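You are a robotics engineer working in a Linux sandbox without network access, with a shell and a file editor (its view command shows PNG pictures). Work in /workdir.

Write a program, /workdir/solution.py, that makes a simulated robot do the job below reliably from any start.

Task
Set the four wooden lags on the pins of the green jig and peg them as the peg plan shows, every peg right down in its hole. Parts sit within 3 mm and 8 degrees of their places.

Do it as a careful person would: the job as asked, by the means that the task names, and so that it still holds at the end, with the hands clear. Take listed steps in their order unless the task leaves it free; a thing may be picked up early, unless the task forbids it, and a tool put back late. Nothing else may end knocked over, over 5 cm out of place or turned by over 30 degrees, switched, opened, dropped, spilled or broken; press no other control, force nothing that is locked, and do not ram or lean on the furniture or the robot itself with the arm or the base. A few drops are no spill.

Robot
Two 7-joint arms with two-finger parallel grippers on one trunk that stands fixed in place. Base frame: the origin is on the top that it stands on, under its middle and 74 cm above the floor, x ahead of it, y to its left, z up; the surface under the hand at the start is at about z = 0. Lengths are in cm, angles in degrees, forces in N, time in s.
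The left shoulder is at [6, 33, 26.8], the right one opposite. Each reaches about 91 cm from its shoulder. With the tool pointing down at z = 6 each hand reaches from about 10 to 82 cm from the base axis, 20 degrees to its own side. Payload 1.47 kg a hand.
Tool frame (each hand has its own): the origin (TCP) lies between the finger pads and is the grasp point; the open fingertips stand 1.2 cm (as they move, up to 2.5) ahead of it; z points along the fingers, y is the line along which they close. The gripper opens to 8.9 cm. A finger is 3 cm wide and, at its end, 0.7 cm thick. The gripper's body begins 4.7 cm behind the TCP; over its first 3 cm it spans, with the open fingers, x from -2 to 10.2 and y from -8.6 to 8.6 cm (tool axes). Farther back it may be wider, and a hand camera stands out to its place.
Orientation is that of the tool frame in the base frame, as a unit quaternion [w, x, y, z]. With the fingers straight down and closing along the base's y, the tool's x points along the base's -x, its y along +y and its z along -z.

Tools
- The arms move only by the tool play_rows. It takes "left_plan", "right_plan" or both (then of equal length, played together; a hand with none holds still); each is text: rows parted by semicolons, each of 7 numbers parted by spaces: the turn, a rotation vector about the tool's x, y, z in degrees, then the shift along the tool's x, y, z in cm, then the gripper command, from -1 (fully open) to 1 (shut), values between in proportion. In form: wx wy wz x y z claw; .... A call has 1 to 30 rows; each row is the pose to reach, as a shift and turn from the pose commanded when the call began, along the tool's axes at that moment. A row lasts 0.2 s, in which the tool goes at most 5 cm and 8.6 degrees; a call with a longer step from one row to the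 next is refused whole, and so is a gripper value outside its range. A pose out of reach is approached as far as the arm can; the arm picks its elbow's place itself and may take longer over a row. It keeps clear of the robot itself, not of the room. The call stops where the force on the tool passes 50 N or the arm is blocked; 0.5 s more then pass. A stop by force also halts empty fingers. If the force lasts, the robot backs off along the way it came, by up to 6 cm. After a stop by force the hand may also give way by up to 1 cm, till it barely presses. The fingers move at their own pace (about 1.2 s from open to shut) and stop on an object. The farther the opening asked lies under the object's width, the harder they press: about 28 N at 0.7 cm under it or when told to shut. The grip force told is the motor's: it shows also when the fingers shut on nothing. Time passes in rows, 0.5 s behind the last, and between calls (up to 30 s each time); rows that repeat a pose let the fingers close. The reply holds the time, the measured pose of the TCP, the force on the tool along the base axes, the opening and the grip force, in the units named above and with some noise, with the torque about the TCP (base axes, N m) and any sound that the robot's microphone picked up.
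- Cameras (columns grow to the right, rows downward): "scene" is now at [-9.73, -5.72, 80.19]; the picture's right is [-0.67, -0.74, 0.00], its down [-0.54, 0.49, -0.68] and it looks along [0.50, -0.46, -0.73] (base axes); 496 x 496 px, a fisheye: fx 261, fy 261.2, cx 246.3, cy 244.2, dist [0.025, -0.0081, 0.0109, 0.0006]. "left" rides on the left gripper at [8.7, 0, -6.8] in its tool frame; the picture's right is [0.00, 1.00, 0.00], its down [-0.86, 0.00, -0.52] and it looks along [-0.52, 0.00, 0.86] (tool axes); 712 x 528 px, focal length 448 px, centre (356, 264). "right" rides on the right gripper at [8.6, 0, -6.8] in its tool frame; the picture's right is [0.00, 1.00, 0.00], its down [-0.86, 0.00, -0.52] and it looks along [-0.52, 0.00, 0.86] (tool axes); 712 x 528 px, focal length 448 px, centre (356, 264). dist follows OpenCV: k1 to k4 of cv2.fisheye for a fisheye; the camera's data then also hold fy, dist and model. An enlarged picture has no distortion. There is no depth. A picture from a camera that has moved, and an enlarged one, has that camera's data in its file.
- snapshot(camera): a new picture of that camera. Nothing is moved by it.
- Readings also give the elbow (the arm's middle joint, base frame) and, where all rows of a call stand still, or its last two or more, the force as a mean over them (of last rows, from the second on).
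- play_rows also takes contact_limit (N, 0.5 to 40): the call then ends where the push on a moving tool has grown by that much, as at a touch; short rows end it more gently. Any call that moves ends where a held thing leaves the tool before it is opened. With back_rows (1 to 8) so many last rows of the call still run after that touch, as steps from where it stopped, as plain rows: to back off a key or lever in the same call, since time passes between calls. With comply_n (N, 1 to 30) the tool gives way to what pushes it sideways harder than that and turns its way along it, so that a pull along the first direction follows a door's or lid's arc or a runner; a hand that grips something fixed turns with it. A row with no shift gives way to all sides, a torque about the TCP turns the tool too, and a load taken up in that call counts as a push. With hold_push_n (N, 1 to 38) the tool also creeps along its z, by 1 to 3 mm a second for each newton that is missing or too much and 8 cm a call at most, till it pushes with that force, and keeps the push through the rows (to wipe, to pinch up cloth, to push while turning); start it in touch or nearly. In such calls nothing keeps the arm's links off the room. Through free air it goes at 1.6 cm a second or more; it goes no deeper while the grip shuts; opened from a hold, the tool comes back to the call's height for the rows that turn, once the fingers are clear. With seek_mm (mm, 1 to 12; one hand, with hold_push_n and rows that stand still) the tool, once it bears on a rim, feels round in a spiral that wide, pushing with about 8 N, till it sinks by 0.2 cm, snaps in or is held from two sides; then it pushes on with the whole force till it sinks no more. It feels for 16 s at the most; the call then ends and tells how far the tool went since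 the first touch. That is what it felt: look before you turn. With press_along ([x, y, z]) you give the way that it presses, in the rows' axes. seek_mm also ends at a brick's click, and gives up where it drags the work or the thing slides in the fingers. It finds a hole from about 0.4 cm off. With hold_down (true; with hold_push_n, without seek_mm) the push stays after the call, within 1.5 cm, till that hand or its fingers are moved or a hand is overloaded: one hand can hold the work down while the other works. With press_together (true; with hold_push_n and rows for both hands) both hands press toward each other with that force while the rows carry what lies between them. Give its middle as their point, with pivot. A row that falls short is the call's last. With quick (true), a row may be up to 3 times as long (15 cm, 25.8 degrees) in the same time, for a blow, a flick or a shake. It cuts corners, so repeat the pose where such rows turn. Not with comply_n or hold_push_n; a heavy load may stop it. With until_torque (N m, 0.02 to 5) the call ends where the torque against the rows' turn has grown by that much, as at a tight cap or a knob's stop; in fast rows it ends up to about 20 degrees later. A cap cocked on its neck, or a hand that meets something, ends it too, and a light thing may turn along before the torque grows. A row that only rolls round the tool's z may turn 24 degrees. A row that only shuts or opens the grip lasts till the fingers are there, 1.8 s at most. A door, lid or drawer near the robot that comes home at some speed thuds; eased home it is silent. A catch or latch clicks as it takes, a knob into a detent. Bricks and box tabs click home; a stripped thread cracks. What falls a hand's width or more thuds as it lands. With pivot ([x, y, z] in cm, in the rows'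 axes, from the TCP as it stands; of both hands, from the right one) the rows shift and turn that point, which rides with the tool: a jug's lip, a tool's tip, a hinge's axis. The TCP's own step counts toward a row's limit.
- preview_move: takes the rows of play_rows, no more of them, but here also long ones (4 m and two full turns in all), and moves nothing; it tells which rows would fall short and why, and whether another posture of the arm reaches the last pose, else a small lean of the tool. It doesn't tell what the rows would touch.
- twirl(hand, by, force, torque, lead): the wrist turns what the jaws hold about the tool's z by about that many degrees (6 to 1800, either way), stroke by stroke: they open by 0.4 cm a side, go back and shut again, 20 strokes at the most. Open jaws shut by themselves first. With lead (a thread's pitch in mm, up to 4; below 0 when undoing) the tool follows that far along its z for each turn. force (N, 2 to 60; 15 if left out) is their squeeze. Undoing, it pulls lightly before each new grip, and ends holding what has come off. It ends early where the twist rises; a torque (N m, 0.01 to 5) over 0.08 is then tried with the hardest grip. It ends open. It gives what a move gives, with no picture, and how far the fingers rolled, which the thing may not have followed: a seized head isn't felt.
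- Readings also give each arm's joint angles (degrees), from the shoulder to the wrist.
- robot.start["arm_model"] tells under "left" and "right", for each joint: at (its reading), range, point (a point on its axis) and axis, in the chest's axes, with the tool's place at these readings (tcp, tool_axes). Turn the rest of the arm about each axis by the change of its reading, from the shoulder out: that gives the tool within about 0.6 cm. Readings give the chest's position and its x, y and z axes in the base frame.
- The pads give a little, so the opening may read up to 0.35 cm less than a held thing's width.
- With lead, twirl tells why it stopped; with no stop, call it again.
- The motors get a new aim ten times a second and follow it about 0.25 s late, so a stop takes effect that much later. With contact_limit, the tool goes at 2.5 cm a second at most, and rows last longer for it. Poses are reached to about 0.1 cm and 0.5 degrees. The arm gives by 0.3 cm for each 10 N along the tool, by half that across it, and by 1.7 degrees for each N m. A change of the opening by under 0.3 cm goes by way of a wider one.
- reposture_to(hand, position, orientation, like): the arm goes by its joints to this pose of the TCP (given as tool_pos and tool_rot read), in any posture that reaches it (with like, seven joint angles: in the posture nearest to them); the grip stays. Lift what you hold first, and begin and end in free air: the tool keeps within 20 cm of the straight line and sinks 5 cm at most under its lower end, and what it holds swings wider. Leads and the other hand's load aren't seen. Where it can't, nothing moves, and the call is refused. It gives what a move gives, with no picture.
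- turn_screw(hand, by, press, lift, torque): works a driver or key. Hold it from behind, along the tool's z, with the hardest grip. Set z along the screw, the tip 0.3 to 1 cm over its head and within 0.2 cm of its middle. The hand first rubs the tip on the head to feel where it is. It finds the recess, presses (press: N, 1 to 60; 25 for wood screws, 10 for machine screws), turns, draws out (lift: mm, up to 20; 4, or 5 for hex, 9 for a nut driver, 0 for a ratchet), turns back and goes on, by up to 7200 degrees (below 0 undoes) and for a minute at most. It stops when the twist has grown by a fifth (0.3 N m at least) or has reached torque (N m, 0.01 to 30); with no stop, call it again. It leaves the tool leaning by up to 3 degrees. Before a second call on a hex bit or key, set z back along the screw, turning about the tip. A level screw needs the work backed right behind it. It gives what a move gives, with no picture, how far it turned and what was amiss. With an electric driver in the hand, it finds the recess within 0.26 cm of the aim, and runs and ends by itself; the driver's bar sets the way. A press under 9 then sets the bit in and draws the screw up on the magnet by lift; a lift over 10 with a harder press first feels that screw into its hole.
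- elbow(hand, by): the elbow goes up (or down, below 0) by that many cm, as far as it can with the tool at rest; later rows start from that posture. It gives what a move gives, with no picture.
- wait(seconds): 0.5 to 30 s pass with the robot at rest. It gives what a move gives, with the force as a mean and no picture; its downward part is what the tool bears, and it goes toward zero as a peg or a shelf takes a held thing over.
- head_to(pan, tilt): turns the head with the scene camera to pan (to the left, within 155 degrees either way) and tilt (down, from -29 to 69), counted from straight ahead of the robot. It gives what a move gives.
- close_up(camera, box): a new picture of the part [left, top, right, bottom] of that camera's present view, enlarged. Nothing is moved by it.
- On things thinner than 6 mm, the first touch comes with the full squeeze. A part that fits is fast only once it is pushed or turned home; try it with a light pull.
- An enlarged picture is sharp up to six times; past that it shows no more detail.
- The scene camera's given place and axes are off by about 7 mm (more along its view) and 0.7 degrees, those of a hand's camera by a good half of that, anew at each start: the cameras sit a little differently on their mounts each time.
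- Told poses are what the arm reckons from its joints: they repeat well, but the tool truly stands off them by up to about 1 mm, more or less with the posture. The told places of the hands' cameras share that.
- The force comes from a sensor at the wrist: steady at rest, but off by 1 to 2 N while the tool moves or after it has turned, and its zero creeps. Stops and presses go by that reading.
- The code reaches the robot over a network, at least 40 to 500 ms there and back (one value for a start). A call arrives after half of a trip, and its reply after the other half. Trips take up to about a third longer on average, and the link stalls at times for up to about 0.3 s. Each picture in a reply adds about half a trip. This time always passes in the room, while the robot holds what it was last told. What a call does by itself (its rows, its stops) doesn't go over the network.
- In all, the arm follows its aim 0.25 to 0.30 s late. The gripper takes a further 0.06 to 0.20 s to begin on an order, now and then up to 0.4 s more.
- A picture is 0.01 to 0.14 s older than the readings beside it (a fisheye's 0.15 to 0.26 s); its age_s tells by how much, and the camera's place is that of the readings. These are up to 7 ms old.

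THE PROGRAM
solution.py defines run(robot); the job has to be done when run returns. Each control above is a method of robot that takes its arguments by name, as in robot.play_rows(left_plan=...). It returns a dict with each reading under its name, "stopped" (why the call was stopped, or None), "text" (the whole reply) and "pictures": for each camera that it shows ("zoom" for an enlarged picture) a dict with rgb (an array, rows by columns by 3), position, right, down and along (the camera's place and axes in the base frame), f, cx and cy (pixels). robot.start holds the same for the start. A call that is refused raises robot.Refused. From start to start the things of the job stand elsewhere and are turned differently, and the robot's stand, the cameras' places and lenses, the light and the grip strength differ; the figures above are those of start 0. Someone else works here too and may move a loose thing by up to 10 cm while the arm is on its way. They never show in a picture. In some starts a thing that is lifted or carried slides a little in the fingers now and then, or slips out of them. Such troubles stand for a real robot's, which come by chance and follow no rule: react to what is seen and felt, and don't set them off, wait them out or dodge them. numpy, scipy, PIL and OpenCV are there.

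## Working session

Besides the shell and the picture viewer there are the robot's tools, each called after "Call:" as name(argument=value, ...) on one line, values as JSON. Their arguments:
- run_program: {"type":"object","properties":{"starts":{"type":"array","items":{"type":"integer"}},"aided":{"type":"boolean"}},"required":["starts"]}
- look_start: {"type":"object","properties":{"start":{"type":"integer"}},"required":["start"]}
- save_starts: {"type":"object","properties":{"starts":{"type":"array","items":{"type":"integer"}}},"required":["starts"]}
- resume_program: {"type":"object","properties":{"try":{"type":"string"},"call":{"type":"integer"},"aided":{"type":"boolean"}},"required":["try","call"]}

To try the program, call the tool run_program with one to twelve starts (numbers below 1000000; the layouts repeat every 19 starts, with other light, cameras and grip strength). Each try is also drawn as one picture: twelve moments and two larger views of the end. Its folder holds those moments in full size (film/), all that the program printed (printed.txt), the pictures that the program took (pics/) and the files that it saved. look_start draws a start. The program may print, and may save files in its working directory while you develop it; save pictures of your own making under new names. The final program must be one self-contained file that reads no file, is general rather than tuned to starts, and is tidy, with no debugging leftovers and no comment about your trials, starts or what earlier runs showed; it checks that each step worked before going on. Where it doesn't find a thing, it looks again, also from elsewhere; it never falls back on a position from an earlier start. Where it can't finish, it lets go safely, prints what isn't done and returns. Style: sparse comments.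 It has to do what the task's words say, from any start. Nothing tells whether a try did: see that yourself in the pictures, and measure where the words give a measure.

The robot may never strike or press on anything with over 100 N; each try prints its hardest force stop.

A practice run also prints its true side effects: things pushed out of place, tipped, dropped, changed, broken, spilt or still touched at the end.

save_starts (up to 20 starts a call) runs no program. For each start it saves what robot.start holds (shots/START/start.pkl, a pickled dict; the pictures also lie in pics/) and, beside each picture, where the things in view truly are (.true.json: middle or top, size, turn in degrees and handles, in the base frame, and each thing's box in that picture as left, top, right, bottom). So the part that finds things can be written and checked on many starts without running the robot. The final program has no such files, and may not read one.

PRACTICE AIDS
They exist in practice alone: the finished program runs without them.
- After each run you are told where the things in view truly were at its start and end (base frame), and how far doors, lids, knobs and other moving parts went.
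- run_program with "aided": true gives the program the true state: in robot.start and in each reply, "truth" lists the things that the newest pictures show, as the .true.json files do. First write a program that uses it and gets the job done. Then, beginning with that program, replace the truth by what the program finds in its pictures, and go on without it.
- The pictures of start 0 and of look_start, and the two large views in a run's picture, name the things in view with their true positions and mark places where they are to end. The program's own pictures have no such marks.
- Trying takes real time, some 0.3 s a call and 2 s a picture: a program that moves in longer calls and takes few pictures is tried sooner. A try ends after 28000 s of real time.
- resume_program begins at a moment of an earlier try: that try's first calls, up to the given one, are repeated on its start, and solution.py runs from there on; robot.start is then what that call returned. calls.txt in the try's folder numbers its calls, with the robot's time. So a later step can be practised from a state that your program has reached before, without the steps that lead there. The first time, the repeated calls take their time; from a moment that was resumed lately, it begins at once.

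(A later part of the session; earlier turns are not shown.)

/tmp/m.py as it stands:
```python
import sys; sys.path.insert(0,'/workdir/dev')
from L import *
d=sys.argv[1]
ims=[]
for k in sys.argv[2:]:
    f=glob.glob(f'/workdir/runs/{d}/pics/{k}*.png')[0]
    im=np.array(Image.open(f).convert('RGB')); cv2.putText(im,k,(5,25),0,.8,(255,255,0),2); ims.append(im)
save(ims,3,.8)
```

```bash
cd /workdir && cut -c1-110 runs/036_start175/calls.txt | sed -n 1,100p; ls runs/036_start175/pics/*.png | xargs -n1 basename | tr '\n' ' '
```

```text
1 3.1 s play_rows
2 5.3 s reposture_to
3 5.5 s snapshot
4 7.5 s reposture_to
5 7.7 s snapshot
6 10.0 s reposture_to
7 10.2 s snapshot
8 16.9 s reposture_to
9 17.1 s snapshot
10 21.4 s reposture_to
11 22.6 s reposture_to
12 22.8 s snapshot
13 25.4 s reposture_to
14 25.6 s snapshot
15 32.0 s reposture_to
16 32.2 s snapshot
17 38.4 s reposture_to
18 38.5 s snapshot
19 40.9 s reposture_to
20 41.1 s snapshot
21 45.2 s play_rows
22 50.4 s reposture_to
23 51.6 s reposture_to
24 51.9 s snapshot
25 52.9 s play_rows
26 56.3 s play_rows
27 56.6 s snapshot
28 58.2 s play_rows
29 60.2 s play_rows
30 62.8 s reposture_to
31 63.1 s snapshot
32 64.6 s play_rows
33 64.8 s snapshot
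34 66.1 s play_rows
35 69.2 s play_rows
36 70.6 s play_rows
37 71.9 s play_rows
38 72.2 s snapshot
39 74.5 s play_rows
40 76.5 s reposture_to
41 76.7 s snapshot
42 77.8 s play_rows
43 79.3 s play_rows
44 80.9 s play_rows
45 83.1 s reposture_to
46 84.9 s play_rows
47 85.1 s snapshot
48 87.0 s reposture_to
49 87.2 s snapshot
50 90.2 s reposture_to
51 90.5 s snapshot
52 94.6 s reposture_to
53 95.0 s snapshot
54 96.7 s reposture_to
55 96.9 s snapshot
56 99.9 s play_rows
57 105.4 s reposture_to
58 105.7 s snapshot
59 106.8 s play_rows
60 109.9 s play_rows
61 110.1 s snapshot
62 111.6 s play_rows
63 113.6 s play_rows
64 118.4 s reposture_to
65 121.7 s reposture_to
66 121.9 s snapshot
67 123.3 s play_rows
68 123.5 s snapshot
69 124.8 s play_rows
70 128.0 s play_rows
71 129.7 s play_rows
72 131.0 s play_rows
73 131.2 s snapshot
74 133.5 s play_rows
75 138.6 s reposture_to
76 141.6 s reposture_to
77 141.8 s snapshot
78 142.8 s play_rows
79 146.2 s play_rows
80 146.4 s snapshot
81 148.3 s play_rows
82 150.2 s play_rows
83 154.9 s reposture_to
84 158.2 s reposture_to
85 158.4 s snapshot
86 159.9 s play_rows
87 160.1 s snapshot
88 161.4 s play_rows
89 164.7 s play_rows
90 166.4 s play_rows
91 167.8 s play_rows
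92 167.9 s snapshot
93 169.4 s play_rows
94 176.3 s reposture_to
95 176.6 s snapshot
96 177.7 s play_rows
97 181.0 s play_rows
98 181.2 s snapshot
99 182.8 s play_rows
100 184.9 s play_rows
000_left.png 000_right.png 000_scene.png 004_right.png 006_right.png 008_right.png 011_right.png 015_right.png 017_right.png 020_right.png 023_right.png 025_right.png 031_right.png 035_right.png 040_right.png 042_right.png 048_right.png 052_right.png 059_right.png 062_right.png 064_right.png 067_right.png 069_right.png 074_right.png 077_right.png 084_right.png 086_right.png 092_right.png 098_right.png 101_right.png 108_right.png 110_right.png 116_right.png 119_right.png 123_right.png 128_right.png 130_right.png 135_right.png 139_right.png 146_right.png 151_right.png 154_right.png 161_right.png 167_right.png 170_right.png 177_right.png 182_right.png 185_right.png 192_right.png 198_right.png 202_right.png 209_right.png 214_right.png 217_right.png 224_right.png 229_right.png 232_right.png 239_right.png 244_right.png 247_right.png 254_right.png 259_right.png 262_right.png 269_right.png 274_right.png 277_right.png 284_right.png 289_right.png 292_right.png 299_right.png 304_right.png 307_right.png 314_right.png 319_right.png 322_right.png 329_right.png 334_right.png 337_right.png 339_right.png 
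```

```bash
cd /workdir && python3 /tmp/m.py 036_start175 023 025 048 052 059 062 064 067 074
```

```text
(no output)
```

View /workdir/v/a.png

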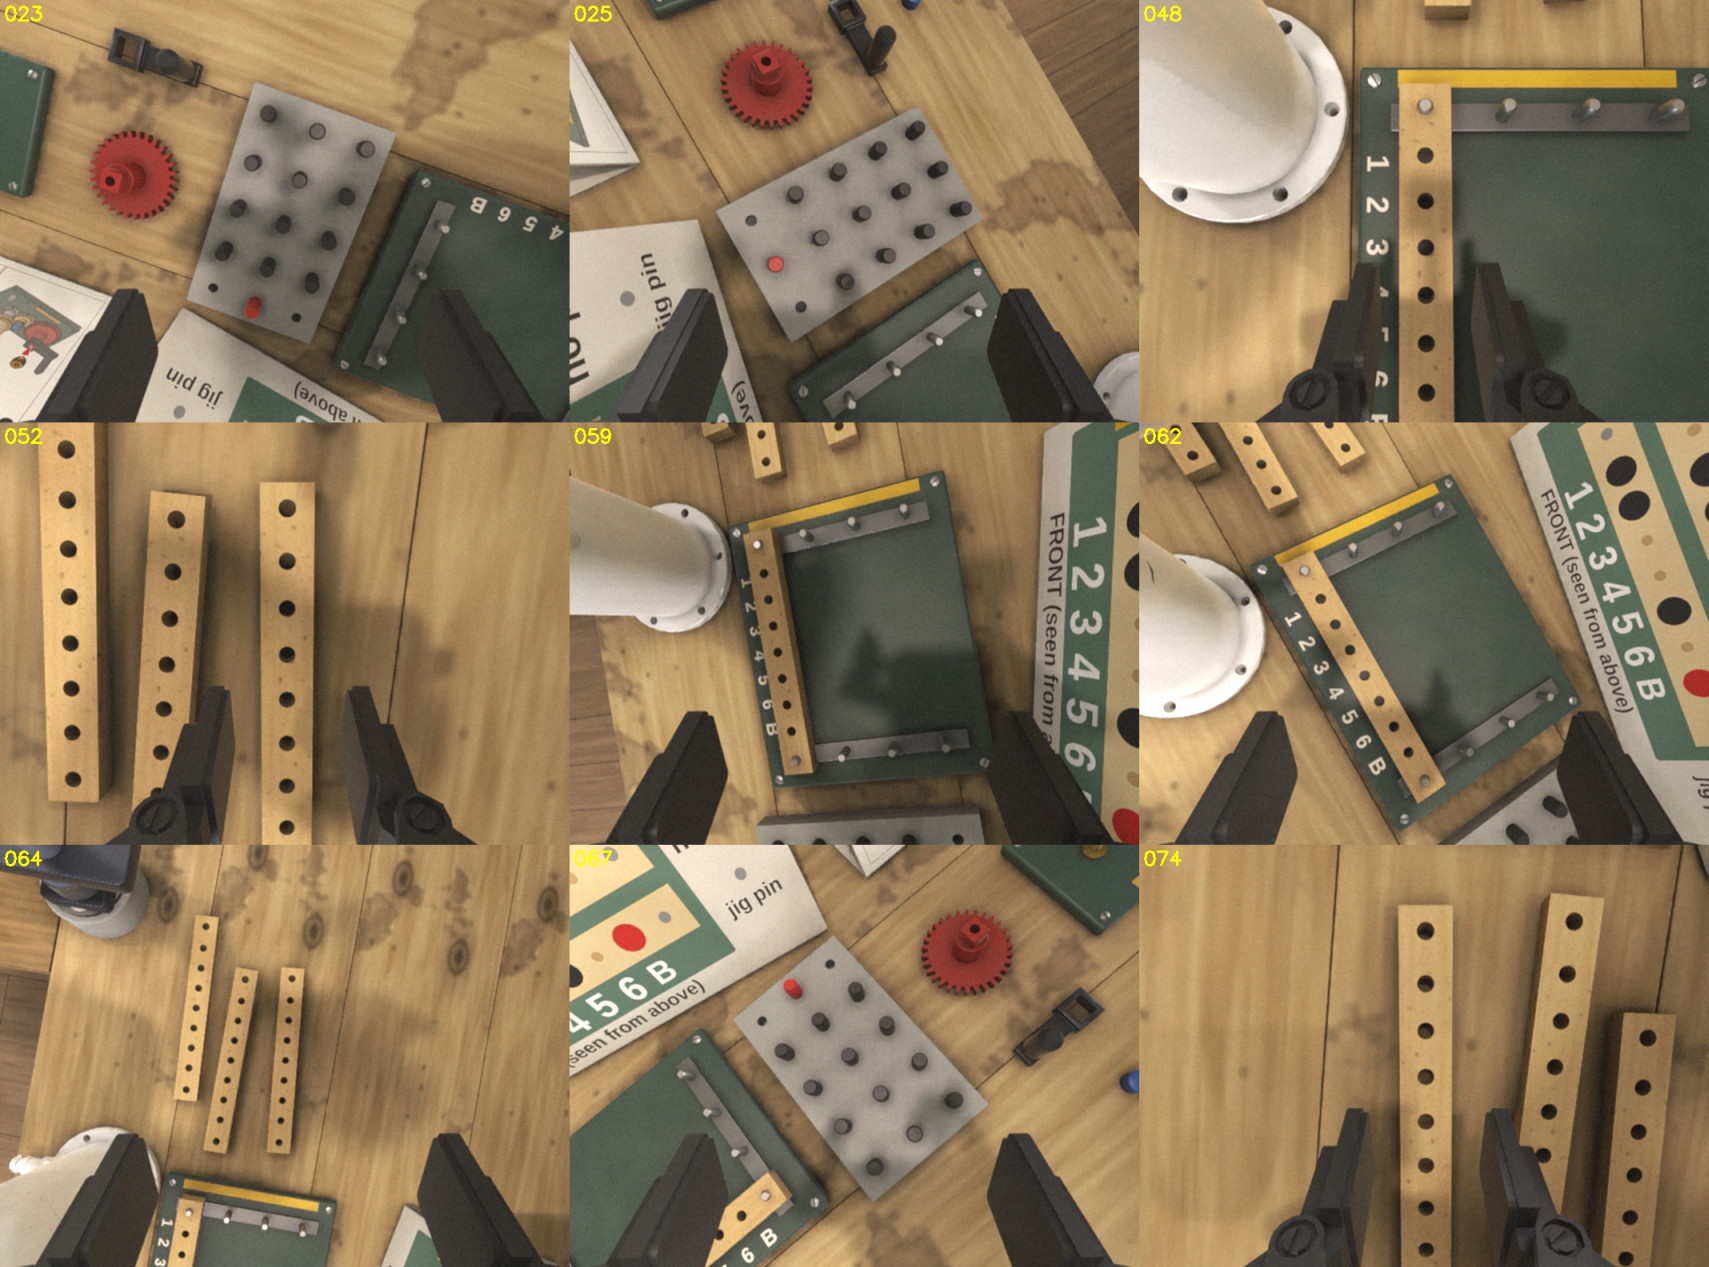

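```bash
cd /workdir && cmp solution.py dev/final_036.py && cat > solution.py <<'E'
def run(robot):
    print(robot.start['text'])
    robot.snapshot(camera='scene')
    robot.snapshot(camera='right')
E
grep -n "def feel" -A 22 dev/final_036.py; grep -n "def hover" -A 16 dev/final_036.py
```

```text
463:    def feel(self, T, force):
464-        """Goes straight toward a pose till something pushes back; returns how much of the way is left."""
465-        way = T[:3, 3] - self.aim[:3, 3]
466-        plan = self.rows(self.aim, [T], self.claw, max(0.25, norm(way) / 12))
467-        self.reading = self.robot.play_rows(right_plan=plan, contact_limit=force)
468-        left = (T[:3, 3] - self.measured()[:3, 3]) @ unit(way)
469-        self.arrive(pose(-left * unit(way)) @ T if self.reading['stopped'] else T, may_stop=True)
470-        return left
471-
472:    def feel_round(self, force, width):
473-        """Bears down on a rim and feels round in a spiral till the held part sinks; False if it jams."""
474-        self.reading = self.robot.play_rows(right_plan=self.rows(self.aim, [self.aim], self.claw), hold_push_n=force,
475-                                            seek_mm=10 * width, press_along=(-self.aim[2, :3]).tolist())
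476-        self.arrive(self.measured(), may_stop=True)
477-        return 'limit' not in (self.reading['stopped'] or '')
478-
479-    def set_opening(self, width):
480-        claw = float(np.clip(1 - 2 * width / FULL_OPENING, -1, 1))
481-        if claw != self.claw:
482-            self.claw, self.reading = claw, self.robot.play_rows(right_plan=self.rows(self.aim, [self.aim], claw))
483-
484-    def release(self, width):
485-        self.load = self.load[:0]
486-        self.set_opening(width)
487-
488-    def over(self, T, opening, load=()):
489-        """The pose above T from which the hand can travel."""
490-        low = lowest(carry(T, np.vstack([hand_balls(opening), *load])))
491-        return backed(T, max(self.floor + 0.5 - low, 0))
492-
493-    def rise(self):
494-        top = self.over(self.aim, self.opening, self.load)
1699:    def hover(self, tool, like):
1700-        arm = self.arm
1701-        for _ in range(3):
1702-            _, joints = arm.best_posture(arm.over(tool, arm.opening, arm.load), arm.opening, like)
1703-            with contextlib.suppress(NoWay):
1704-                arm.travel(like if joints is None else joints)
1705-                return self.eye.snap()
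1706-        raise NoWay('the hand cannot get over the place')
1707-
1708-    def sight(self, picture, part, frame):
1709-        """Where exactly a part lies that is expected at this pose."""
1710-        if part.is_lag:
1711-            seen, share = fit([picture], part.kind.model, frame, reach=0.5)
1712-        elif part.place is None:
1713-            seen, share = likeliest_peg([self.bench.peg_edges(picture, part)], shifted(frame, squares(0.3, 0.03)))
1714-            share *= 3
1715-        else:
```

Call:
resume_program(try="036_start175", call=43)

```text
start 175: the program ran to its end; ended at 80 s after 2 calls; force stops 0; side effects: none; picture: runs/037_start175/film.png
truly, at the start (base frame, cm): dobby lag middle [13.0, -11.3, 0.7], turned -87.0 degrees; black peg middle [13.0, -60.5, 2.2], turned -90.0 degrees; black peg middle [13.0, -64.5, 2.2], turned -90.0 degrees; black peg middle [13.0, -68.5, 2.2], turned -90.0 degrees; red peg middle [29.0, -64.5, 2.2], turned -90.0 degrees; dobby lag middle [18.0, -16.5, 0.7], turned -90.0 degrees; black peg middle [17.0, -60.5, 2.2], turned -90.0 degrees; black peg middle [17.0, -64.5, 2.2], turned -90.0 degrees; black peg middle [17.0, -68.5, 2.2], turned -90.0 degrees; dobby lag middle [24.2, -15.4, 0.7], turned -84.0 degrees; black peg middle [21.0, -60.5, 2.2], turned -90.0 degrees; black peg middle [21.0, -64.5, 2.2], turned -90.0 degrees; black peg middle [21.0, -68.5, 2.2], turned -90.0 degrees; dobby lag middle [35.0, -13.0, 0.7], turned -110.0 degrees; black peg middle [25.0, -60.5, 2.2], turned -90.0 degrees; black peg middle [25.0, -64.5, 2.2], turned -90.0 degrees
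truly, at the end (base frame, cm): dobby lag middle [13.0, -11.3, 0.7], turned -87.0 degrees; dobby lag middle [18.0, -16.5, 0.7], turned -90.0 degrees; dobby lag middle [24.2, -15.4, 0.7], turned -84.0 degrees; dobby lag middle [16.7, -43.0, 2.3], turned -90.0 degrees; red spool middle [-11.5, 3.0, 1.1], turned 0.0 degrees; peg plan middle [46.2, -52.1, 13.3], turned -101.0 degrees; yellow spool middle [-11.5, 11.0, 1.1], turned 0.0 degrees
time: 79.3
left_tool_pos: [33.01, 33.02, 51.82]
left_tool_rot: [0.0, 0.0, 1.0, 0.0]
left_wrist_force: [0.1, 0.1, 0.1]
left_torque: [-0.01, 0.02, 0.0]
left_opening: 8.87
left_finger_force: 0.1
left_joint angles: [31.8, -29.2, -17.2, 92.2, -9.2, 115.6, -167.4]
left_elbow: [-1.6, 39.51, 54.8]
right_tool_pos: [24.22, -15.49, 7.14]
right_tool_rot: [-0.161, 0.656, 0.722, 0.146]
right_wrist_force: [-0.1, 0.1, 0.5]
right_torque: [-0.04, -0.03, 0.0]
right_opening: 3.88
right_finger_force: 0.1
right_joint angles: [14.0, -34.0, 23.1, 176.9, 62.4, 39.5, -112.2]
right_elbow: [-6.49, -34.01, 53.81]
right hand out of reach, approached as far as the arm can: row 4 (row 4: the arm would meet the robot's body; short by 0.4 cm and 0.0 degrees)
right joints allow a turn about the tool's z of: [0.0, 0.0]
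chest position: [-0.01, 0.0, 26.82]
chest axes: [[1.0, 0.0, 0.0], [0.0, 1.0, 0.0], [0.0, 0.0, 1.0]]
head pan, tilt: [-66.9, 49.6]
```

```bash
cd /workdir && cp dev/final_036.py solution.py && ls -dt runs/* | head -2
```

```text
runs/037_start175
runs/036_start174
```

```bash
cd /workdir && cat dev/src/b_arm.py
```

```text
# The robot

LINK_BALLS = [
    [(0, 0, -8, 4.6), (0, -1, -3, 4.8), (0, -1.5, 0, 4.9), (0, 2, 0, 4.9)],
    [(0, 6, 0, 5.0), (0, 7, 5, 5.0), (0, 7, 10, 4.8), (0, 4, 13, 4.8), (0, 0, 13, 4.6), (0, 0, 18, 4.5)],
    [(0, 0, -6.3, 4.5), (2.5, 1, -2.8, 4.6), (5.25, 2, 0, 4.6), (5.25, -3, 0, 4.6)],
    [(0, -7.5, 0, 4.6), (-4, -7.5, 3.5, 4.2), (-7.75, -6.5, 7.5, 4.4), (-7.75, -1, 10, 4.6), (-7.75, 0, 14, 4.3)],
    [(0, 0, -16, 4.3), (0, -1.5, -11.5, 4.3), (0, -4.5, -6, 3.8), (0, -4.5, 0, 4.0)],
    [(0, 0.5, 0, 4.0), (-4, 0, 0, 4.0), (-7.6, 0, -1, 4.4), (-7.6, 0, 3, 4.2), (-7.6, 0, 7, 4.2)]]
DRAWN_IN = (-30, 0, 135, 0, 75)
POLE_BALLS = np.vstack([[(0, 0, 2, 4.6), (3, 0, 10, 3.4), (-2, 0, 10, 3.4), (-14, 0, 78, 9)],
                        np.linspace((-1, 0, 12, 2.2), (-16, 0, 75, 2.2), 16)])
PLUG_BALL = (-0.7, -32.7, 4.5, 3.3)
TRUNK_BALLS = np.vstack([POLE_BALLS, PLUG_BALL])


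def finger_points(opening, side):
    """Points on the edges of one finger, in the tool frame."""
    pad = side * opening / 2
    faces = [pad, pad + side * 0.8]
    return np.vstack([grid(np.linspace(-1.25, 1.25, 6), faces, [2.5]),
                      grid([-1.5, 1.5], faces, [2.25, 1.6, 1, 0.3, -1.6]),
                      grid([-1.5, 0, 1.5], [pad + side * 1.6], [0.3]),
                      grid([-1.5, 1.5], [pad + side * 2.3], [-1.8])])


def finger_retreat(opening):
    """How far the fingertips draw back as the gripper opens."""
    return 1.3 * (opening / FULL_OPENING) ** 2.6


@functools.lru_cache
def hand_balls(opening):
    knuckle = 5.0 + 0.39 * opening
    edges = [finger_points(opening, 1), finger_points(opening, -1),
             grid([-0.8, 0.8], [-knuckle, knuckle], [-4, -6]), grid([-2, 2], [-5.2, -2, 2, 5.2], [-4.7]),
             grid([-5.6], [-1.7, 0, 1.7], [-7.5, -10, -12.3]), grid([-2.5, 2.5], [-5.3, 5.3], [-9, -13])]
    return np.vstack([balls_at(np.vstack(edges)), [(8.5, 0, -6.8, 2.0), (6, 0, -9.5, 1.2), (0, 0, -12.5, 4.0)]])


class Chain:
    """Kinematics of one arm."""
    AXES = (2, 1, 2, 1, 2, 1, 2)

    def __init__(self, start, hand):
        model = start['arm_model'][hand]
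        self.signs = np.where(np.array(self.AXES) == 2, np.sign(model['axis'][0][2]), 1.0)
        self.limits = np.array(model['range'])
        points = np.array(model['point'] + [model['tcp']]) + start['chest position']
        R, self.steps = np.eye(3), [points[0]]
        for k, axis in enumerate(self.AXES):
            R = R @ turn(axis, self.signs[k] * model['at'][k])
            self.steps.append(R.T @ (points[k + 1] - points[k]))
        self.tool = pose(self.steps[7], Rotation.from_matrix(R.T @ np.array(model['tool_axes']).T).as_matrix())
        self.shoulder = points[0]

    def frames(self, joints):
        """The poses of the seven links and of the tool."""
        angles = np.asarray(joints) * self.signs
        T, frames = np.eye(4), []
        for k, axis in enumerate(self.AXES):
            step = np.broadcast_to(pose(self.steps[k]), angles.shape[:-1] + (4, 4)).copy()
            step[..., :3, :3] = turn(axis, angles[..., k])
            T = T @ step
            frames.append(T)
        return frames + [T @ self.tool]

    def postures(self, T):
        """Elbow-up postures that reach a tool pose, one for each angle of the last joint."""
        q7 = np.arange(-172, 172.1, 2.0)
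        upper, fore = self.steps[2] + self.steps[3], self.steps[4]
        flange = T @ inv(self.tool)
        R6 = flange[:3, :3] @ turn(2, -q7)
        wrist = flange[:3, 3] - R6 @ self.steps[6] - self.shoulder
        w6 = np.einsum('nji,nj->ni', R6, wrist)
        found = []
        with np.errstate(invalid='ignore'):
            bend = np.arccos(((wrist ** 2).sum(1) - upper @ upper - fore @ fore) / (2 * norm(upper) * norm(fore)))
            q4 = np.degrees(bend + np.arctan2(upper[0], upper[2]) - np.arctan2(fore[0], fore[2]))
            w4 = turn(1, -q4) @ upper + fore
            spread = np.arccos(w4[:, 2] / np.hypot(w6[:, 0], w6[:, 2]))
            for side in (1, -1):
                q6 = wrap(np.degrees(side * spread - np.arctan2(w6[:, 0], w6[:, 2])))
                w5 = np.einsum('nij,nj->ni', turn(1, q6), w6)
                q5 = wrap(np.degrees(np.arctan2(w4[:, 1], w4[:, 0]) - np.arctan2(w5[:, 1], w5[:, 0])))
                R3 = R6 @ turn(1, -q6) @ turn(2, -q5) @ turn(1, -q4)
                q1, q2, q3 = np.degrees([np.arctan2(R3[:, 1, 2], R3[:, 0, 2]), np.arccos(R3[:, 2, 2]),
                                         np.arctan2(R3[:, 2, 1], -R3[:, 2, 0])])
                found += [np.c_[q1, q2, q3, q4, q5, q6, q7], np.c_[wrap(q1 + 180), -q2, wrap(q3 + 180), q4, q5, q6, q7]]
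        q = np.vstack(found) * self.signs
        return q[self.allows(q)]

    def allows(self, q):
        inside = ((q > self.limits[:, 0] + 2.5) & (q < self.limits[:, 1] - 2.5)).all(1)
        return inside & (abs(q[:, 2]) < 95) & (abs(q[:, 4]) < 110) & (q[:, 5] > 12) & (q[:, 5] < 128)


class Arm:
    """The right arm: where it is free to go, and its moves."""

    def __init__(self, robot):
        self.robot, self.reading = robot, robot.start
        self.chain, self.left = Chain(robot.start, 'right'), Chain(robot.start, 'left')
        self.column = stump(pose(self.chain.shoulder), (0, 0), 4.9, 22)
        self.stands = [self.column, stump(self.column.frame, (0, 0), 6.4, 7.3),
                       stump(pose(self.left.shoulder), (0, 0), 6.4, 22), stump(level(-16, 18), (10, 22), 0, 22)]
        self.fixed_balls = TRUNK_BALLS
        self.tall_things = []
        self.floor, self.far_edge = 27.0, 52.0
        self.load, self.refused = np.zeros((0, 4)), np.zeros((0, 7))
        self.aim, self.claw = self.measured(), -1.0
        self.random = np.random.default_rng(0)

    @property
    def joints(self):
        return np.array(self.reading['right_joint angles'])

    @property
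    def opening(self):
        return self.reading['right_opening']

    def measured(self, hand='right'):
        axes = Rotation.from_quat(np.roll(self.reading[hand + '_tool_rot'], -1)).as_matrix()
        return pose(self.reading[hand + '_tool_pos'], axes)

    def clearance(self, joints, opening, load=(), travelling=False):
        """Room to spare, for each posture, toward the robot itself and toward tall things."""
        frames = self.chain.frames(joints)
        links = [carry(frame, balls) for frame, balls in zip(frames, LINK_BALLS)]
        hand = carry(frames[-1], hand_balls(opening))
        inner, limbs = np.concatenate(links[:2], 1), np.concatenate(links[1:], 1)
        outer = np.concatenate([links[4][:, 2:], links[5], hand], 1)
        whole = np.concatenate([limbs, hand], 1)
        bulk = whole if travelling else np.concatenate([limbs, hand[:, hand_balls(opening)[:, 2] < 0]], 1)
        gaps = [block_gap(outer, self.stands) - BODY_MARGIN, ball_gap(outer, inner) - BODY_MARGIN,
                ball_gap(whole, self.near_balls(whole)) - BODY_MARGIN, block_gap(bulk, self.tall_things) - 1,
                lowest(limbs) - 8, self.far_edge - (whole[..., 0] + whole[..., 3]).max(1),
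                abs(joints[:, None] - self.refused).max(2).min(1, initial=99) / 4 - 2]
        if travelling:
            gaps.append(lowest(hand) - self.floor)
        if len(load):
            held = carry(frames[-1], load)
            gaps += [block_gap(held, [self.column] + self.tall_things) - 1, lowest(held) - self.floor,
                     ball_gap(held, self.fixed_balls) - 1, ball_gap(held, inner) - 1]
        return np.min(gaps, axis=0)

    def near_balls(self, balls):
        low, high = balls[..., :3].min((0, 1)), balls[..., :3].max((0, 1))
        centres = self.fixed_balls[:, :3]
        away = norm(centres - np.clip(centres, low, high), axis=1) - self.fixed_balls[:, 3]
        return self.fixed_balls[away <= max(9, away.min())]

    def best_posture(self, T, opening, like=None):
        """The cost and the joint angles of the easiest clear posture for a pose, or infinity and None."""
        q = self.chain.postures(T)
        cost = (abs(q[:, 2]) / 60 + np.maximum(q[:, 3] - 168, 0) ** 2 / 30 + np.maximum(abs(q[:, 6]) - 160, 0) / 12
                + np.maximum(abs(q[:, 1]) - 55, 0) / 20 + np.maximum(30 - q[:, 5], 0) / 15)
        if like is not None:
            cost = cost + abs(q - like).max(1, initial=0) / 15
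        order = np.argsort(cost)
        for batch in (order[:3], order[3::2]):
            if len(batch):
                room = self.clearance(q[batch], opening)
                total = np.where(room > 0, cost[batch] + 2 * np.maximum(1.2 - room, 0), np.inf)
                if np.isfinite(total.min()):
                    return total.min(), q[batch][total.argmin()]
        return np.inf, None

    def route(self, goal):
        """Postures that lead to the goal by clear, straight joint moves; none if no way is found."""
        ends = np.array([self.joints, goal])
        slack = np.minimum(self.clearance(ends, self.opening, self.load, True) - 0.1, 0)

        def clear(q):
            nearness = np.clip(1.3 - abs(q[:, None] - ends).max(2) / 20, 0, 1)
            return self.clearance(q, self.opening, self.load, True) >= (slack * nearness).min(1)

        def passable(a, b):
            line = np.linspace(a, b, int(abs(a - b).max() / 2.5) + 3)
            return clear(line[1::5]).all() and clear(line).all()

        if passable(*ends):
            return [goal]
        nodes = [*ends, *(np.r_[q[0], DRAWN_IN, q[6]] for q in ends)]
        for q, (out, rise) in itertools.product(ends, [(0, 3), (3, 1), (3, 6), (0, 12), (6, 14)]):
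            T = self.chain.frames(q)[-1]
            outward = unit((T[:3, 3] - self.chain.shoulder) * [1, 1, 0])
            _, freer = self.best_posture(pose(out * outward + rise * UP) @ T, self.opening, q)
            nodes += [] if freer is None else [freer]
        pairs = np.array(nodes)[self.random.integers(len(nodes), size=(2, 300))]
        share = np.clip(self.random.random((300, 1)) + self.random.normal(0, 0.2, (300, 7)), 0, 1)
        extra = pairs[0] + share * (pairs[1] - pairs[0]) + self.random.normal(0, 8, (300, 7))
        extra = extra[self.chain.allows(extra)]
        nodes = np.vstack([nodes, extra[clear(extra)][:50]])
        steps = nodes[:, None] - nodes
        costs = abs(steps).max(2) + 0.4 * norm(steps, axis=2) + 35
        checked = set()
        for _ in range(600):
            length, before = dijkstra(costs, indices=0, return_predecessors=True)
            if np.isinf(length[1]):
                break
            path = [1]
            while path[0]:
                path.insert(0, before[path[0]])
            for a, b in zip(path, path[1:]):
                if (a, b) not in checked and not passable(nodes[a], nodes[b]):
                    costs[a, b] = costs[b, a] = np.inf
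                    break
                checked.add((a, b))
            else:
                return list(nodes[path[1:]])
        return []

    def travel(self, goal):
        """Follows a route; a hop that is refused is halved, and the end of a short one is shunned from then on."""
        hops = self.route(goal) or self.route(goal)
        if not hops:
            raise NoWay('found no clear way')
        while hops:
            T = self.chain.frames(hops[0])[-1]
            quaternion = np.roll(Rotation.from_matrix(T[:3, :3]).as_quat(), 1)
            try:
                self.reading = self.robot.reposture_to(hand='right', position=T[:3, 3].tolist(),
                                                       orientation=quaternion.tolist(), like=hops[0].tolist())
            except self.robot.Refused:
                if abs(hops[0] - self.joints).max() < 30:
                    self.refused = np.vstack([self.refused, hops[0]])
                    raise NoWay('the way was refused') from None
                hops.insert(0, (hops[0] + self.joints) / 2)
            else:
                hops.pop(0)
                self.arrive(T)

    def arrive(self, T, may_stop=False):
        """Notes the pose now commanded and checks that the move and the load came through."""
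        off = untwist(inv(T) @ self.measured())
        error = max(norm(off[:3]), norm(off[3:]) / 4)
        self.aim = self.measured() if error > 0.2 else T
        if len(self.load) and self.opening < 0.4:
            self.load = self.load[:0]
            raise Setback('the part slipped out of the fingers')
        if (error > 1.2 or self.reading['stopped']) and not may_stop:
            raise Setback(f"a move fell short ({self.reading['stopped'] or 'out of reach'})")

    @staticmethod
    def rows(start, poses, claw, step=3.0, rest=0):
        lines, last = [], np.zeros(6)
        for T in poses:
            v = untwist(inv(start) @ T)
            count = int(max(norm(v[:3] - last[:3]) / step, norm(v[3:] - last[3:]) / 6)) + 1
            lines += list(np.linspace(last, v, count + 1)[1:])
            last = v
        return ';'.join(' '.join(f'{x:.3f}' for x in (*v[3:], *v[:3], claw)) for v in lines + [last] * rest)

    def glide(self, *poses, step=2.0):
        self.reading = self.robot.play_rows(right_plan=self.rows(self.aim, poses, self.claw, step))
        self.arrive(poses[-1])

    def feel(self, T, force):
        """Goes straight toward a pose till something pushes back; returns how much of the way is left."""
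        way = T[:3, 3] - self.aim[:3, 3]
        plan = self.rows(self.aim, [T], self.claw, max(0.25, norm(way) / 12))
        self.reading = self.robot.play_rows(right_plan=plan, contact_limit=force)
        left = (T[:3, 3] - self.measured()[:3, 3]) @ unit(way)
        self.arrive(pose(-left * unit(way)) @ T if self.reading['stopped'] else T, may_stop=True)
        return left

    def feel_round(self, force, width):
        """Bears down on a rim and feels round in a spiral till the held part sinks; False if it jams."""
        self.reading = self.robot.play_rows(right_plan=self.rows(self.aim, [self.aim], self.claw), hold_push_n=force,
                                            seek_mm=10 * width, press_along=(-self.aim[2, :3]).tolist())
        self.arrive(self.measured(), may_stop=True)
        return 'limit' not in (self.reading['stopped'] or '')

    def set_opening(self, width):
        claw = float(np.clip(1 - 2 * width / FULL_OPENING, -1, 1))
        if claw != self.claw:
            self.claw, self.reading = claw, self.robot.play_rows(right_plan=self.rows(self.aim, [self.aim], claw))

    def release(self, width):
        self.load = self.load[:0]
        self.set_opening(width)

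    def over(self, T, opening, load=()):
        """The pose above T from which the hand can travel."""
        low = lowest(carry(T, np.vstack([hand_balls(opening), *load])))
        return backed(T, max(self.floor + 0.5 - low, 0))

    def rise(self):
        top = self.over(self.aim, self.opening, self.load)
        if top[2, 3] - self.aim[2, 3] > 0.3:
            self.glide(top, step=1.2)

    def park_left(self):
        """Takes the left hand up and over to its own side."""
        start = self.measured('left')
        side = pose(self.left.shoulder + [27, 0, 25], start[:3, :3])
        way = [pose(UP * max(38 - start[2, 3], 1)) @ start, side]
        self.reading = self.robot.play_rows(left_plan=self.rows(start, way, -1, 4.5))
        frames = self.left.frames(self.reading['left_joint angles'])
        links = [carry(frame, balls) for frame, balls in zip(frames, LINK_BALLS)]
        self.fixed_balls = np.vstack([TRUNK_BALLS, *links, carry(frames[-1], [(0, 0, -7, 10.5)])])
```

```bash
cd /workdir && cat dev/src/h_job.py
```

```text
# The job

Reach = namedtuple('Reach', 'cost part frame joints')
Move = namedtuple('Move', 'cost grip up down')
NO_MOVE = Move(np.inf, None, None, None)
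MOST_STEPS, MOST_SEARCHES, MOST_UNDOINGS, MOST_SETBACKS_IN_A_ROW = 90, 3, 14, 12


def cheapest(options):
    return min(options, key=lambda option: option.cost)


def load_of(kind, hold):
    """A held part as balls in the tool frame, with room for it to swing a little."""
    balls = carry(inv(hold), kind.balls)
    balls[:, 3] += 0.12 * np.maximum(norm(balls[:, :3], axis=1) - 5, 0)
    return balls


class Job:
    def __init__(self, robot):
        self.arm = Arm(robot)
        self.eye = Eye(robot, self.arm)
        self.bench = Bench(self.arm, self.eye)
        self.held = self.grip = None
        self.failures, self.undoings = [], 0

    # Choosing the next move

    def sockets(self, part):
        """The open places on the jig that want such a part, the most cramped first."""
        bench = self.bench
        names = [name for name, kind in bench.wanted.items() if kind is part.kind and name not in bench.placed]
        if not part.is_lag and not bench.all_seated:
            return []
        goals = [Part(part.kind, bench.socket(name), name) for name in names]
        return sorted(goals, key=lambda goal: distance(goal.frame, self.arm.column.frame))

    def rack_holes(self, part):
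        return [] if part.is_lag else [Part(part.kind, frame, IN_RACK, 4) for frame in self.bench.rack_sockets()]

    def clearings(self, part):
        """Free places on the bench from which a part will be easy to take again."""
        arm, bench = self.arm, self.bench
        spots = [bench.around(radius, bearing) for radius in (28, 33, 38, 43) for bearing in range(-60, 71, 10)]
        frames = np.array([level(*spot, yaw) @ rest for spot in spots for yaw in range(0, 360, 30)
                           for rest in part.kind.rests])
        room = block_gap(carry(frames, part.kind.balls), bench.clutter(part)[1:] + arm.tall_things + [bench.others])
        costs = np.maximum(7 - room, 0) + norm(frames[:, :3, 3] - bench.jig[:3, 3], axis=1) / 10
        goals = [Part(part.kind, frames[k], None, costs[k]) for k in np.argsort(costs)[:72] if room[k] > 1.5]
        for goal in goals:
            if tilt_of(goal.frame) > 80:
                righting = next(grip for grip in part.kind.grips if grip.short)
                goal.cost += 2 * arm.best_posture(goal.frame @ righting.hold, righting.opening)[0] - 4
        return [goal for goal in goals if np.isfinite(goal.cost)]

    def digging(self, peg):
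        """A peg that can't be had beside a lag is freed by taking that lag off, after its pegs."""
        bench = self.bench
        rows = [[part for part in bench.pegs if isinstance(part.place, tuple) and part.place[0] == lag.place] + [lag]
                for lag in bench.lags if lag.place is not None and lag.block.beside(peg.middle) < 2.5]
        for *pegs, lag in sorted(rows, key=lambda parts: len(parts) + 2 * (parts[-1].place == 0)):
            for part in pegs or [lag]:
                yield [part], self.rack_holes(part) or self.clearings(part)

    def chores(self):
        """Parts that could be moved and where to, the most pressing first."""
        bench = self.bench
        spare = [part for part in bench.parts if bench.wanted.get(part.place) is not part.kind]
        spare.sort(key=lambda part: (part.place == IN_RACK, -round(part.top), distance(part.frame, bench.jig)))
        lags, pegs = [part for part in spare if lies_flat(part)], [part for part in spare if not part.is_lag]
        for part in spare:
            if part not in lags and (part.is_lag or bench.fixtures()[0].beside(part.middle) < 0):
                yield [part], self.sockets(part) + self.rack_holes(part)
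                yield [part], self.clearings(part)
                if not part.is_lag and self.undoings < MOST_UNDOINGS:
                    yield from self.digging(part)
        for seat in self.sockets(lags[0]) if lags else []:
            yield lags, [seat]
        for lag in lags:
            yield [lag], self.clearings(lag)
        holes = {hole.place: hole for peg in pegs for hole in self.sockets(peg)}
        for hole in sorted(holes.values(), key=lambda hole: distance(hole.frame, self.arm.column.frame)):
            yield from (([peg], self.sockets(peg) if peg.place is None else [hole])
                        for peg in pegs if peg.kind is hole.kind)
        for peg in (peg for peg in pegs if peg.place != IN_RACK):
            yield [peg], self.rack_holes(peg)
            yield [peg], self.clearings(peg)

    def roomy(self, parts, grip, opening, clutter, short=0):
        """The poses of the parts, as they look alike, in which the hand has room; each with its cost."""
        owners = [part for part in parts for _ in part.kind.turns]
        frames = np.reshape([part.frame @ spin for part in parts for spin in part.kind.turns], (-1, 4, 4))
        frames, hand = frames @ level(z=short), hand_balls(opening)
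        tools = frames @ grip.hold
        index = np.flatnonzero((tools[:, 2, 2] < -0.4) & (abs(tools[:, 2, 1]) < 0.75))
        index = index[block_gap(carry(tools[index], hand), clutter) > 0.05]
        tools = tools[index]
        room = np.min([block_gap(carry(backed(tools, height), hand), clutter) for height in (0.25, 1.2, 2.5)], axis=0)
        aside = block_gap(carry(tools, hand), [self.bench.others])
        costs = 8 * np.maximum(0.35 - room, 0) + 5 * np.clip(0.5 - aside, 0, 2) + 5 * self.times_failed(tools)
        return sorted((Reach(cost + owners[k].cost, owners[k], frames[k], None)
                       for k, cost in zip(index[room > 0.05], costs[room > 0.05])), key=lambda reach: reach.cost)

    def times_failed(self, tools):
        marks = balls_at(4 * np.eye(3))
        return sum(abs(carry(failure, marks) - carry(tools, marks)).max((1, 2)) < 1.5 for failure in self.failures)

    def reachable(self, options, grip, opening):
        """Those that the arm gets to, with its posture above each."""
        arm, found = self.arm, []
        for option in options[:400]:
            tool = option.frame @ grip.hold
            cost, joints = arm.best_posture(tool, opening)
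            if joints is not None:
                above = arm.over(tool, opening, load_of(option.part.kind, grip.hold))
                _, joints = arm.best_posture(above, opening, joints)
            if joints is not None:
                found.append(option._replace(cost=option.cost + cost, joints=joints))
            if len(found) == 40:
                break
        return found

    def grips(self, part, goals, clutter):
        """The usual grips; then, for a stray peg that is only to be laid elsewhere, any that the room allows."""
        yield from part.kind.grips
        if not part.is_lag and part.place is None and any(goal.place is None for goal in goals):
            near = [block for block in clutter if block.gap(part.middle) < 6]
            ways = [turn(2, yaw_of(self.bench.jig) + swing) @ turn(0, 180) @ turn(1, lean)
                    for swing in range(0, 360, 15) for lean in np.arange(-60, 61, 7.5)]
            grips = [makeshift_grip(part, axes, near) for axes in ways
                     if self.arm.best_posture(pose(part.middle, axes) @ level(z=-2), 4)[1] is not None]
            yield from sorted(filter(None, grips), key=lambda grip: grip.cost)[:30]

    def plan(self, part, goals, best):
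        """The cheapest way to bring a part to one of the goals, unless the best so far is cheaper."""
        clutter = self.bench.clutter(part) + self.arm.tall_things
        loose = [other.block for other in self.bench.parts if other.place is None and other is not part]
        goals = [goal for goal in goals
                 if all(block_gap(carry(raised(goal.frame, z), part.kind.balls), loose) > 0.05 for z in range(4))]
        for grip in self.grips(part, goals, clutter):
            if grip.cost + 1.5 > best.cost:
                break
            ups = self.roomy([part], grip, grip.opening, clutter)
            downs = ups and self.roomy(goals, grip, grip.release, clutter, grip.short)
            ups = downs and self.reachable(ups, grip, grip.opening)
            for up, down in itertools.product(ups, ups and self.reachable(downs, grip, grip.release)):
                swing = abs(up.joints - down.joints).max() / 120 + abs(up.joints - self.arm.joints).max() / 240
                best = cheapest([best, Move(grip.cost + up.cost + down.cost + swing, grip, up, down)])
        return best

    def next_move(self):
        for parts, goals in self.chores():
            best = NO_MOVE
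            for part in parts if goals else []:
                best = self.plan(part, goals, best)
            if best is not NO_MOVE:
                return best
        return None

    # Handling

    def hover(self, tool, like):
        arm = self.arm
        for _ in range(3):
            _, joints = arm.best_posture(arm.over(tool, arm.opening, arm.load), arm.opening, like)
            with contextlib.suppress(NoWay):
                arm.travel(like if joints is None else joints)
                return self.eye.snap()
        raise NoWay('the hand cannot get over the place')

    def sight(self, picture, part, frame):
        """Where exactly a part lies that is expected at this pose."""
        if part.is_lag:
            seen, share = fit([picture], part.kind.model, frame, reach=0.5)
        elif part.place is None:
            seen, share = likeliest_peg([self.bench.peg_edges(picture, part)], shifted(frame, squares(0.3, 0.03)))
            share *= 3
        else:
            seen, share = fit([picture], PEG_HEAD, best_shift([picture], PEG_HEAD, frame, 0.5, 0.05).frame, SLID, 0.12)
        note('sight', share, seen[:3, 3] - frame[:3, 3])
        if share < (0.65 if part.kind is LAG else 0.3) or distance(seen, frame) > 0.7:
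            raise Setback(f'the {part.kind.name} is not where it was')
        return seen

    def take(self, up, grip):
        arm, part = self.arm, up.part
        arm.set_opening(grip.opening)
        self.failures.append(up.frame @ grip.hold)
        picture = self.hover(up.frame @ grip.hold, up.joints)
        frame = up.frame if grip.slack else self.sight(picture, part, up.frame)
        tool = frame @ grip.hold
        arm.glide(backed(tool, max(arm.aim[2, 3] - tool[2, 3] - 0.5, 0)))
        if arm.feel(tool, 8) > 0.25:
            raise Setback('the fingers met something on their way down')
        if grip.slack:
            arm.feel(backed(tool, -0.7), 4)
            note('pressed', arm.measured()[:3, 3] - tool[:3, 3], arm.reading['right_wrist_force'])
        if part.is_lag:
            self.sight(self.eye.snap(), part, frame)
        arm.set_opening(0)
        note('gripped', arm.opening, arm.reading['right_finger_force'], arm.reading['right_wrist_force'])
        if not -0.4 - grip.slack < arm.opening - grip.width < 0.25 + grip.slack:
            raise Setback(f'the fingers did not close on the {part.kind.name}')
        self.bench.parts.remove(part)
        self.undoings += self.bench.wanted.get(part.place) is part.kind
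        self.held, self.grip, arm.load = part, grip, load_of(part.kind, grip.hold)
        if lies_flat(part):
            self.draw_out()
        elif part.is_lag:
            self.lift_gently(2.2)
        self.bench.mind_heights()
        arm.rise()
        self.failures.pop()

    def draw_out(self):
        """Slides the held lag from under the camera pole's bracket or the arm's cable plugs before it is lifted."""
        arm, blocks = self.arm, self.bench.clutter() + self.arm.stands
        start = raised(arm.aim, 0.3)
        balls = np.vstack([hand_balls(self.grip.width), carry(inv(self.grip.hold), LAG.balls)])
        for shift in sorted(squares(10, 1), key=norm):
            lift = shifted(start, shift + grid([0], [0], range(7)))
            if ball_gap(carry(lift, arm.load), TRUNK_BALLS).min() < 0:
                continue
            if not shift.any():
                return
            room = block_gap(carry(shifted(start, np.linspace(0, shift, 12)), balls), blocks)
            if room.min() >= min(room[0], 0.1) and all(arm.best_posture(T, arm.opening, arm.joints)[0] < 12
                                                       for T in lift[::6]):
                arm.feel(lift[0], 12)
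                break
        self.lift_gently(5)

    def lift_gently(self, height):
        if self.arm.feel(raised(self.arm.aim, height), 18) > 0.5:
            self.arm.release(self.grip.release)
            raise Setback(f'the {self.held.kind.name} is caught')

    def check_hold(self, picture):
        """Measures how a lag sits in the fingers, since it may have slid, and lifts it clear if it has swung."""
        if self.held.kind is LAG and (frame := held_lag(picture, self.grip.hold)) is not None:
            note('held', untwist(self.grip.hold @ inv(picture.tool) @ frame))
            note('centre', place(inv(frame) @ picture.tool, 1.8 * UP)[1])
            self.grip = self.grip._replace(hold=inv(self.eye.trim(picture, frame)) @ picture.tool)
            self.arm.load = load_of(LAG, self.grip.hold)
            if tilt_of(frame) > 3:
                self.arm.rise()

    def line_up(self, picture, down, clearance):
        """Brings the held part just over its place, as the picture shows both; returns how far off that place is."""
        arm, (model, mark, free) = self.arm, self.bench.landmark(down.part.place)
        self.check_hold(picture)
        seen = fit([picture], model, mark, free, 0.25)
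        note('mark', seen.share, untwist(inv(mark) @ seen.frame)[[0, 1, 5]])
        error = seen.frame @ inv(mark) if seen.share > 0.3 else np.eye(4)
        tool = error @ down.frame @ self.grip.hold
        if (arm.best_posture(tool, arm.opening, arm.joints)[1] is None
                or block_gap(carry(tool, hand_balls(arm.opening)), self.bench.clutter()) < -0.1):
            raise NoWay(f'the {self.held.kind.name} sits too far askew in the fingers')
        arm.glide(raised(tool, max(arm.aim[2, 3] - tool[2, 3], clearance)), raised(tool, clearance))
        return error

    def insert(self, picture, down):
        """Lowers the held part into its place, feeling round where it lands on a rim; returns where that place is."""
        arm = self.arm
        clearance, slack = (2.3, 0.25) if self.held.is_lag else (SHANK + 0.7, 0.85 - self.grip.short)
        for _ in range(3):
            error = self.line_up(picture, down, clearance)
            if self.held.is_lag:
                error = self.line_up(self.eye.snap(), down, clearance)
            tool = error @ down.frame @ self.grip.hold
            arm.feel(raised(tool, -0.8), 6)
            note('down', arm.measured()[2, 3] - tool[2, 3], arm.reading['right_wrist_force'])
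            for tries_left in (2, 1, 0):
                if arm.measured()[2, 3] - tool[2, 3] < slack:
                    return error @ down.part.frame
                if not (tries_left and arm.feel_round(14, 0.4)):
                    break
                note('seek', arm.measured()[:3, 3] - tool[:3, 3])
            self.lift_gently(1)
            arm.rise()
            picture = self.eye.snap()
        raise Setback(f'the {self.held.kind.name} does not go into its place')

    def put(self, down):
        """Brings the held part to a goal; tells whether it is then known to be there."""
        arm, goal = self.arm, down.part
        self.failures.append(down.frame @ self.grip.hold)
        aside = level() if goal.is_lag or goal.place is None else level(-1)
        picture = self.hover(down.frame @ aside @ self.grip.hold, down.joints)
        if goal.place is None:
            self.check_hold(picture)
            tool = down.frame @ self.grip.hold
            arm.glide(arm.over(tool, arm.opening, arm.load), backed(tool, 2))
            self.let_go(backed(tool, -1))
            self.failures.pop()
            self.bench.parts.append(goal)
            return False
        frame = self.insert(picture, down)
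        self.failures.pop()
        arm.release(self.grip.release)
        arm.glide(raised(arm.aim, max(5 * goal.is_lag, arm.over(arm.aim, arm.opening)[2, 3] - arm.aim[2, 3])))
        picture = self.eye.snap()
        part = lag_on([picture], frame, goal.place) if goal.is_lag else peg_in([picture], frame, goal.place)
        if part is None:
            raise Setback(f'the {goal.kind.name} does not seem to be in its place')
        self.bench.parts.append(part)
        return True

    def let_go(self, toward):
        self.arm.feel(toward, 5)
        self.arm.release(self.grip.release)
        self.arm.rise()

    def recover(self):
        """Sets aside what is still held, then withdraws."""
        if len(self.arm.load):
            with contextlib.suppress(Setback):
                self.check_hold(self.eye.snap())
                self.arm.rise()
                downs = self.roomy(self.clearings(self.held), self.grip, self.grip.release, self.bench.clutter()[1:])
                if downs := self.reachable(downs, self.grip, self.grip.release):
                    self.put(cheapest(downs))
        self.withdraw()

    def withdraw(self):
        """Lowers anything held till it rests, lets go and takes the hand up."""
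        arm = self.arm
        if len(arm.load):
            self.let_go(raised(arm.aim, -arm.aim[2, 3]))
        if arm.claw == 1 and arm.opening > 0.3:
            arm.release(arm.opening + 0.6)
        arm.floor = max(arm.floor, TRAVEL_FLOOR + 3)
        arm.rise()

    def work(self):
        """Moves one part after another, and looks afresh when in doubt and before it stops."""
        bench, sure, searches, setbacks = self.bench, False, 0, 0
        for _ in range(MOST_STEPS):
            try:
                if not sure:
                    bench.take_stock()
                if move := self.next_move():
                    note('MOVE', move.up.part.kind.name, move.up.part.middle, '->', move.down.part.place, move.down.part.middle, 'cost', move.cost, 'grip', move.grip.cost, move.grip.hold[:3, 3], move.down.joints.round())
                    self.take(move.up, move.grip)
                    sure, setbacks = self.put(move.down), 0
                    continue
                searches += not sure
                if not sure and (not bench.undone() or searches == MOST_SEARCHES):
                    return
                bench.dismissed, bench.unfound, bench.thorough = [], 0, searches == MOST_SEARCHES - 1
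            except (Setback, self.arm.robot.Refused) as setback:
                note('SETBACK', setback)
                print(f'Setback: {setback}.')
                with contextlib.suppress(Setback, self.arm.robot.Refused):
                    self.recover()
                setbacks += 1
                if setbacks == MOST_SETBACKS_IN_A_ROW:
                    return
            sure = False


def run(robot):
    job = Job(robot)
    try:
        job.arm.park_left()
        job.work()
    except Exception as error:
        note('ERROR', __import__('traceback').format_exc())
        print(f'Stopped by {error!r}.')
        with contextlib.suppress(Setback, robot.Refused):
            job.withdraw()
    undone = [f'lag {name + 1}' if isinstance(name, int) else f'hole {name[1] + 1} of lag {name[0] + 1}'
              for name in job.bench.undone()]
    if len(job.bench.wanted) == len(ROWS):
        undone.append('all the pegging')
    print(f"Not done: {', '.join(undone)}." if undone else 'All lags are on their pins and pegged as the plan shows.')
```

```bash
cd /workdir && sed -i "s/the fingers met something on their way down/the fingers did not get all the way down/" dev/src/h_job.py && python3 dev/build.py final && diff solution.py dev/final_036.py; cp solution.py dev/final_038.py
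```

```text
1902 lines
1730c1730
<             raise Setback('the fingers did not get all the way down')
---
>             raise Setback('the fingers met something on their way down')
```

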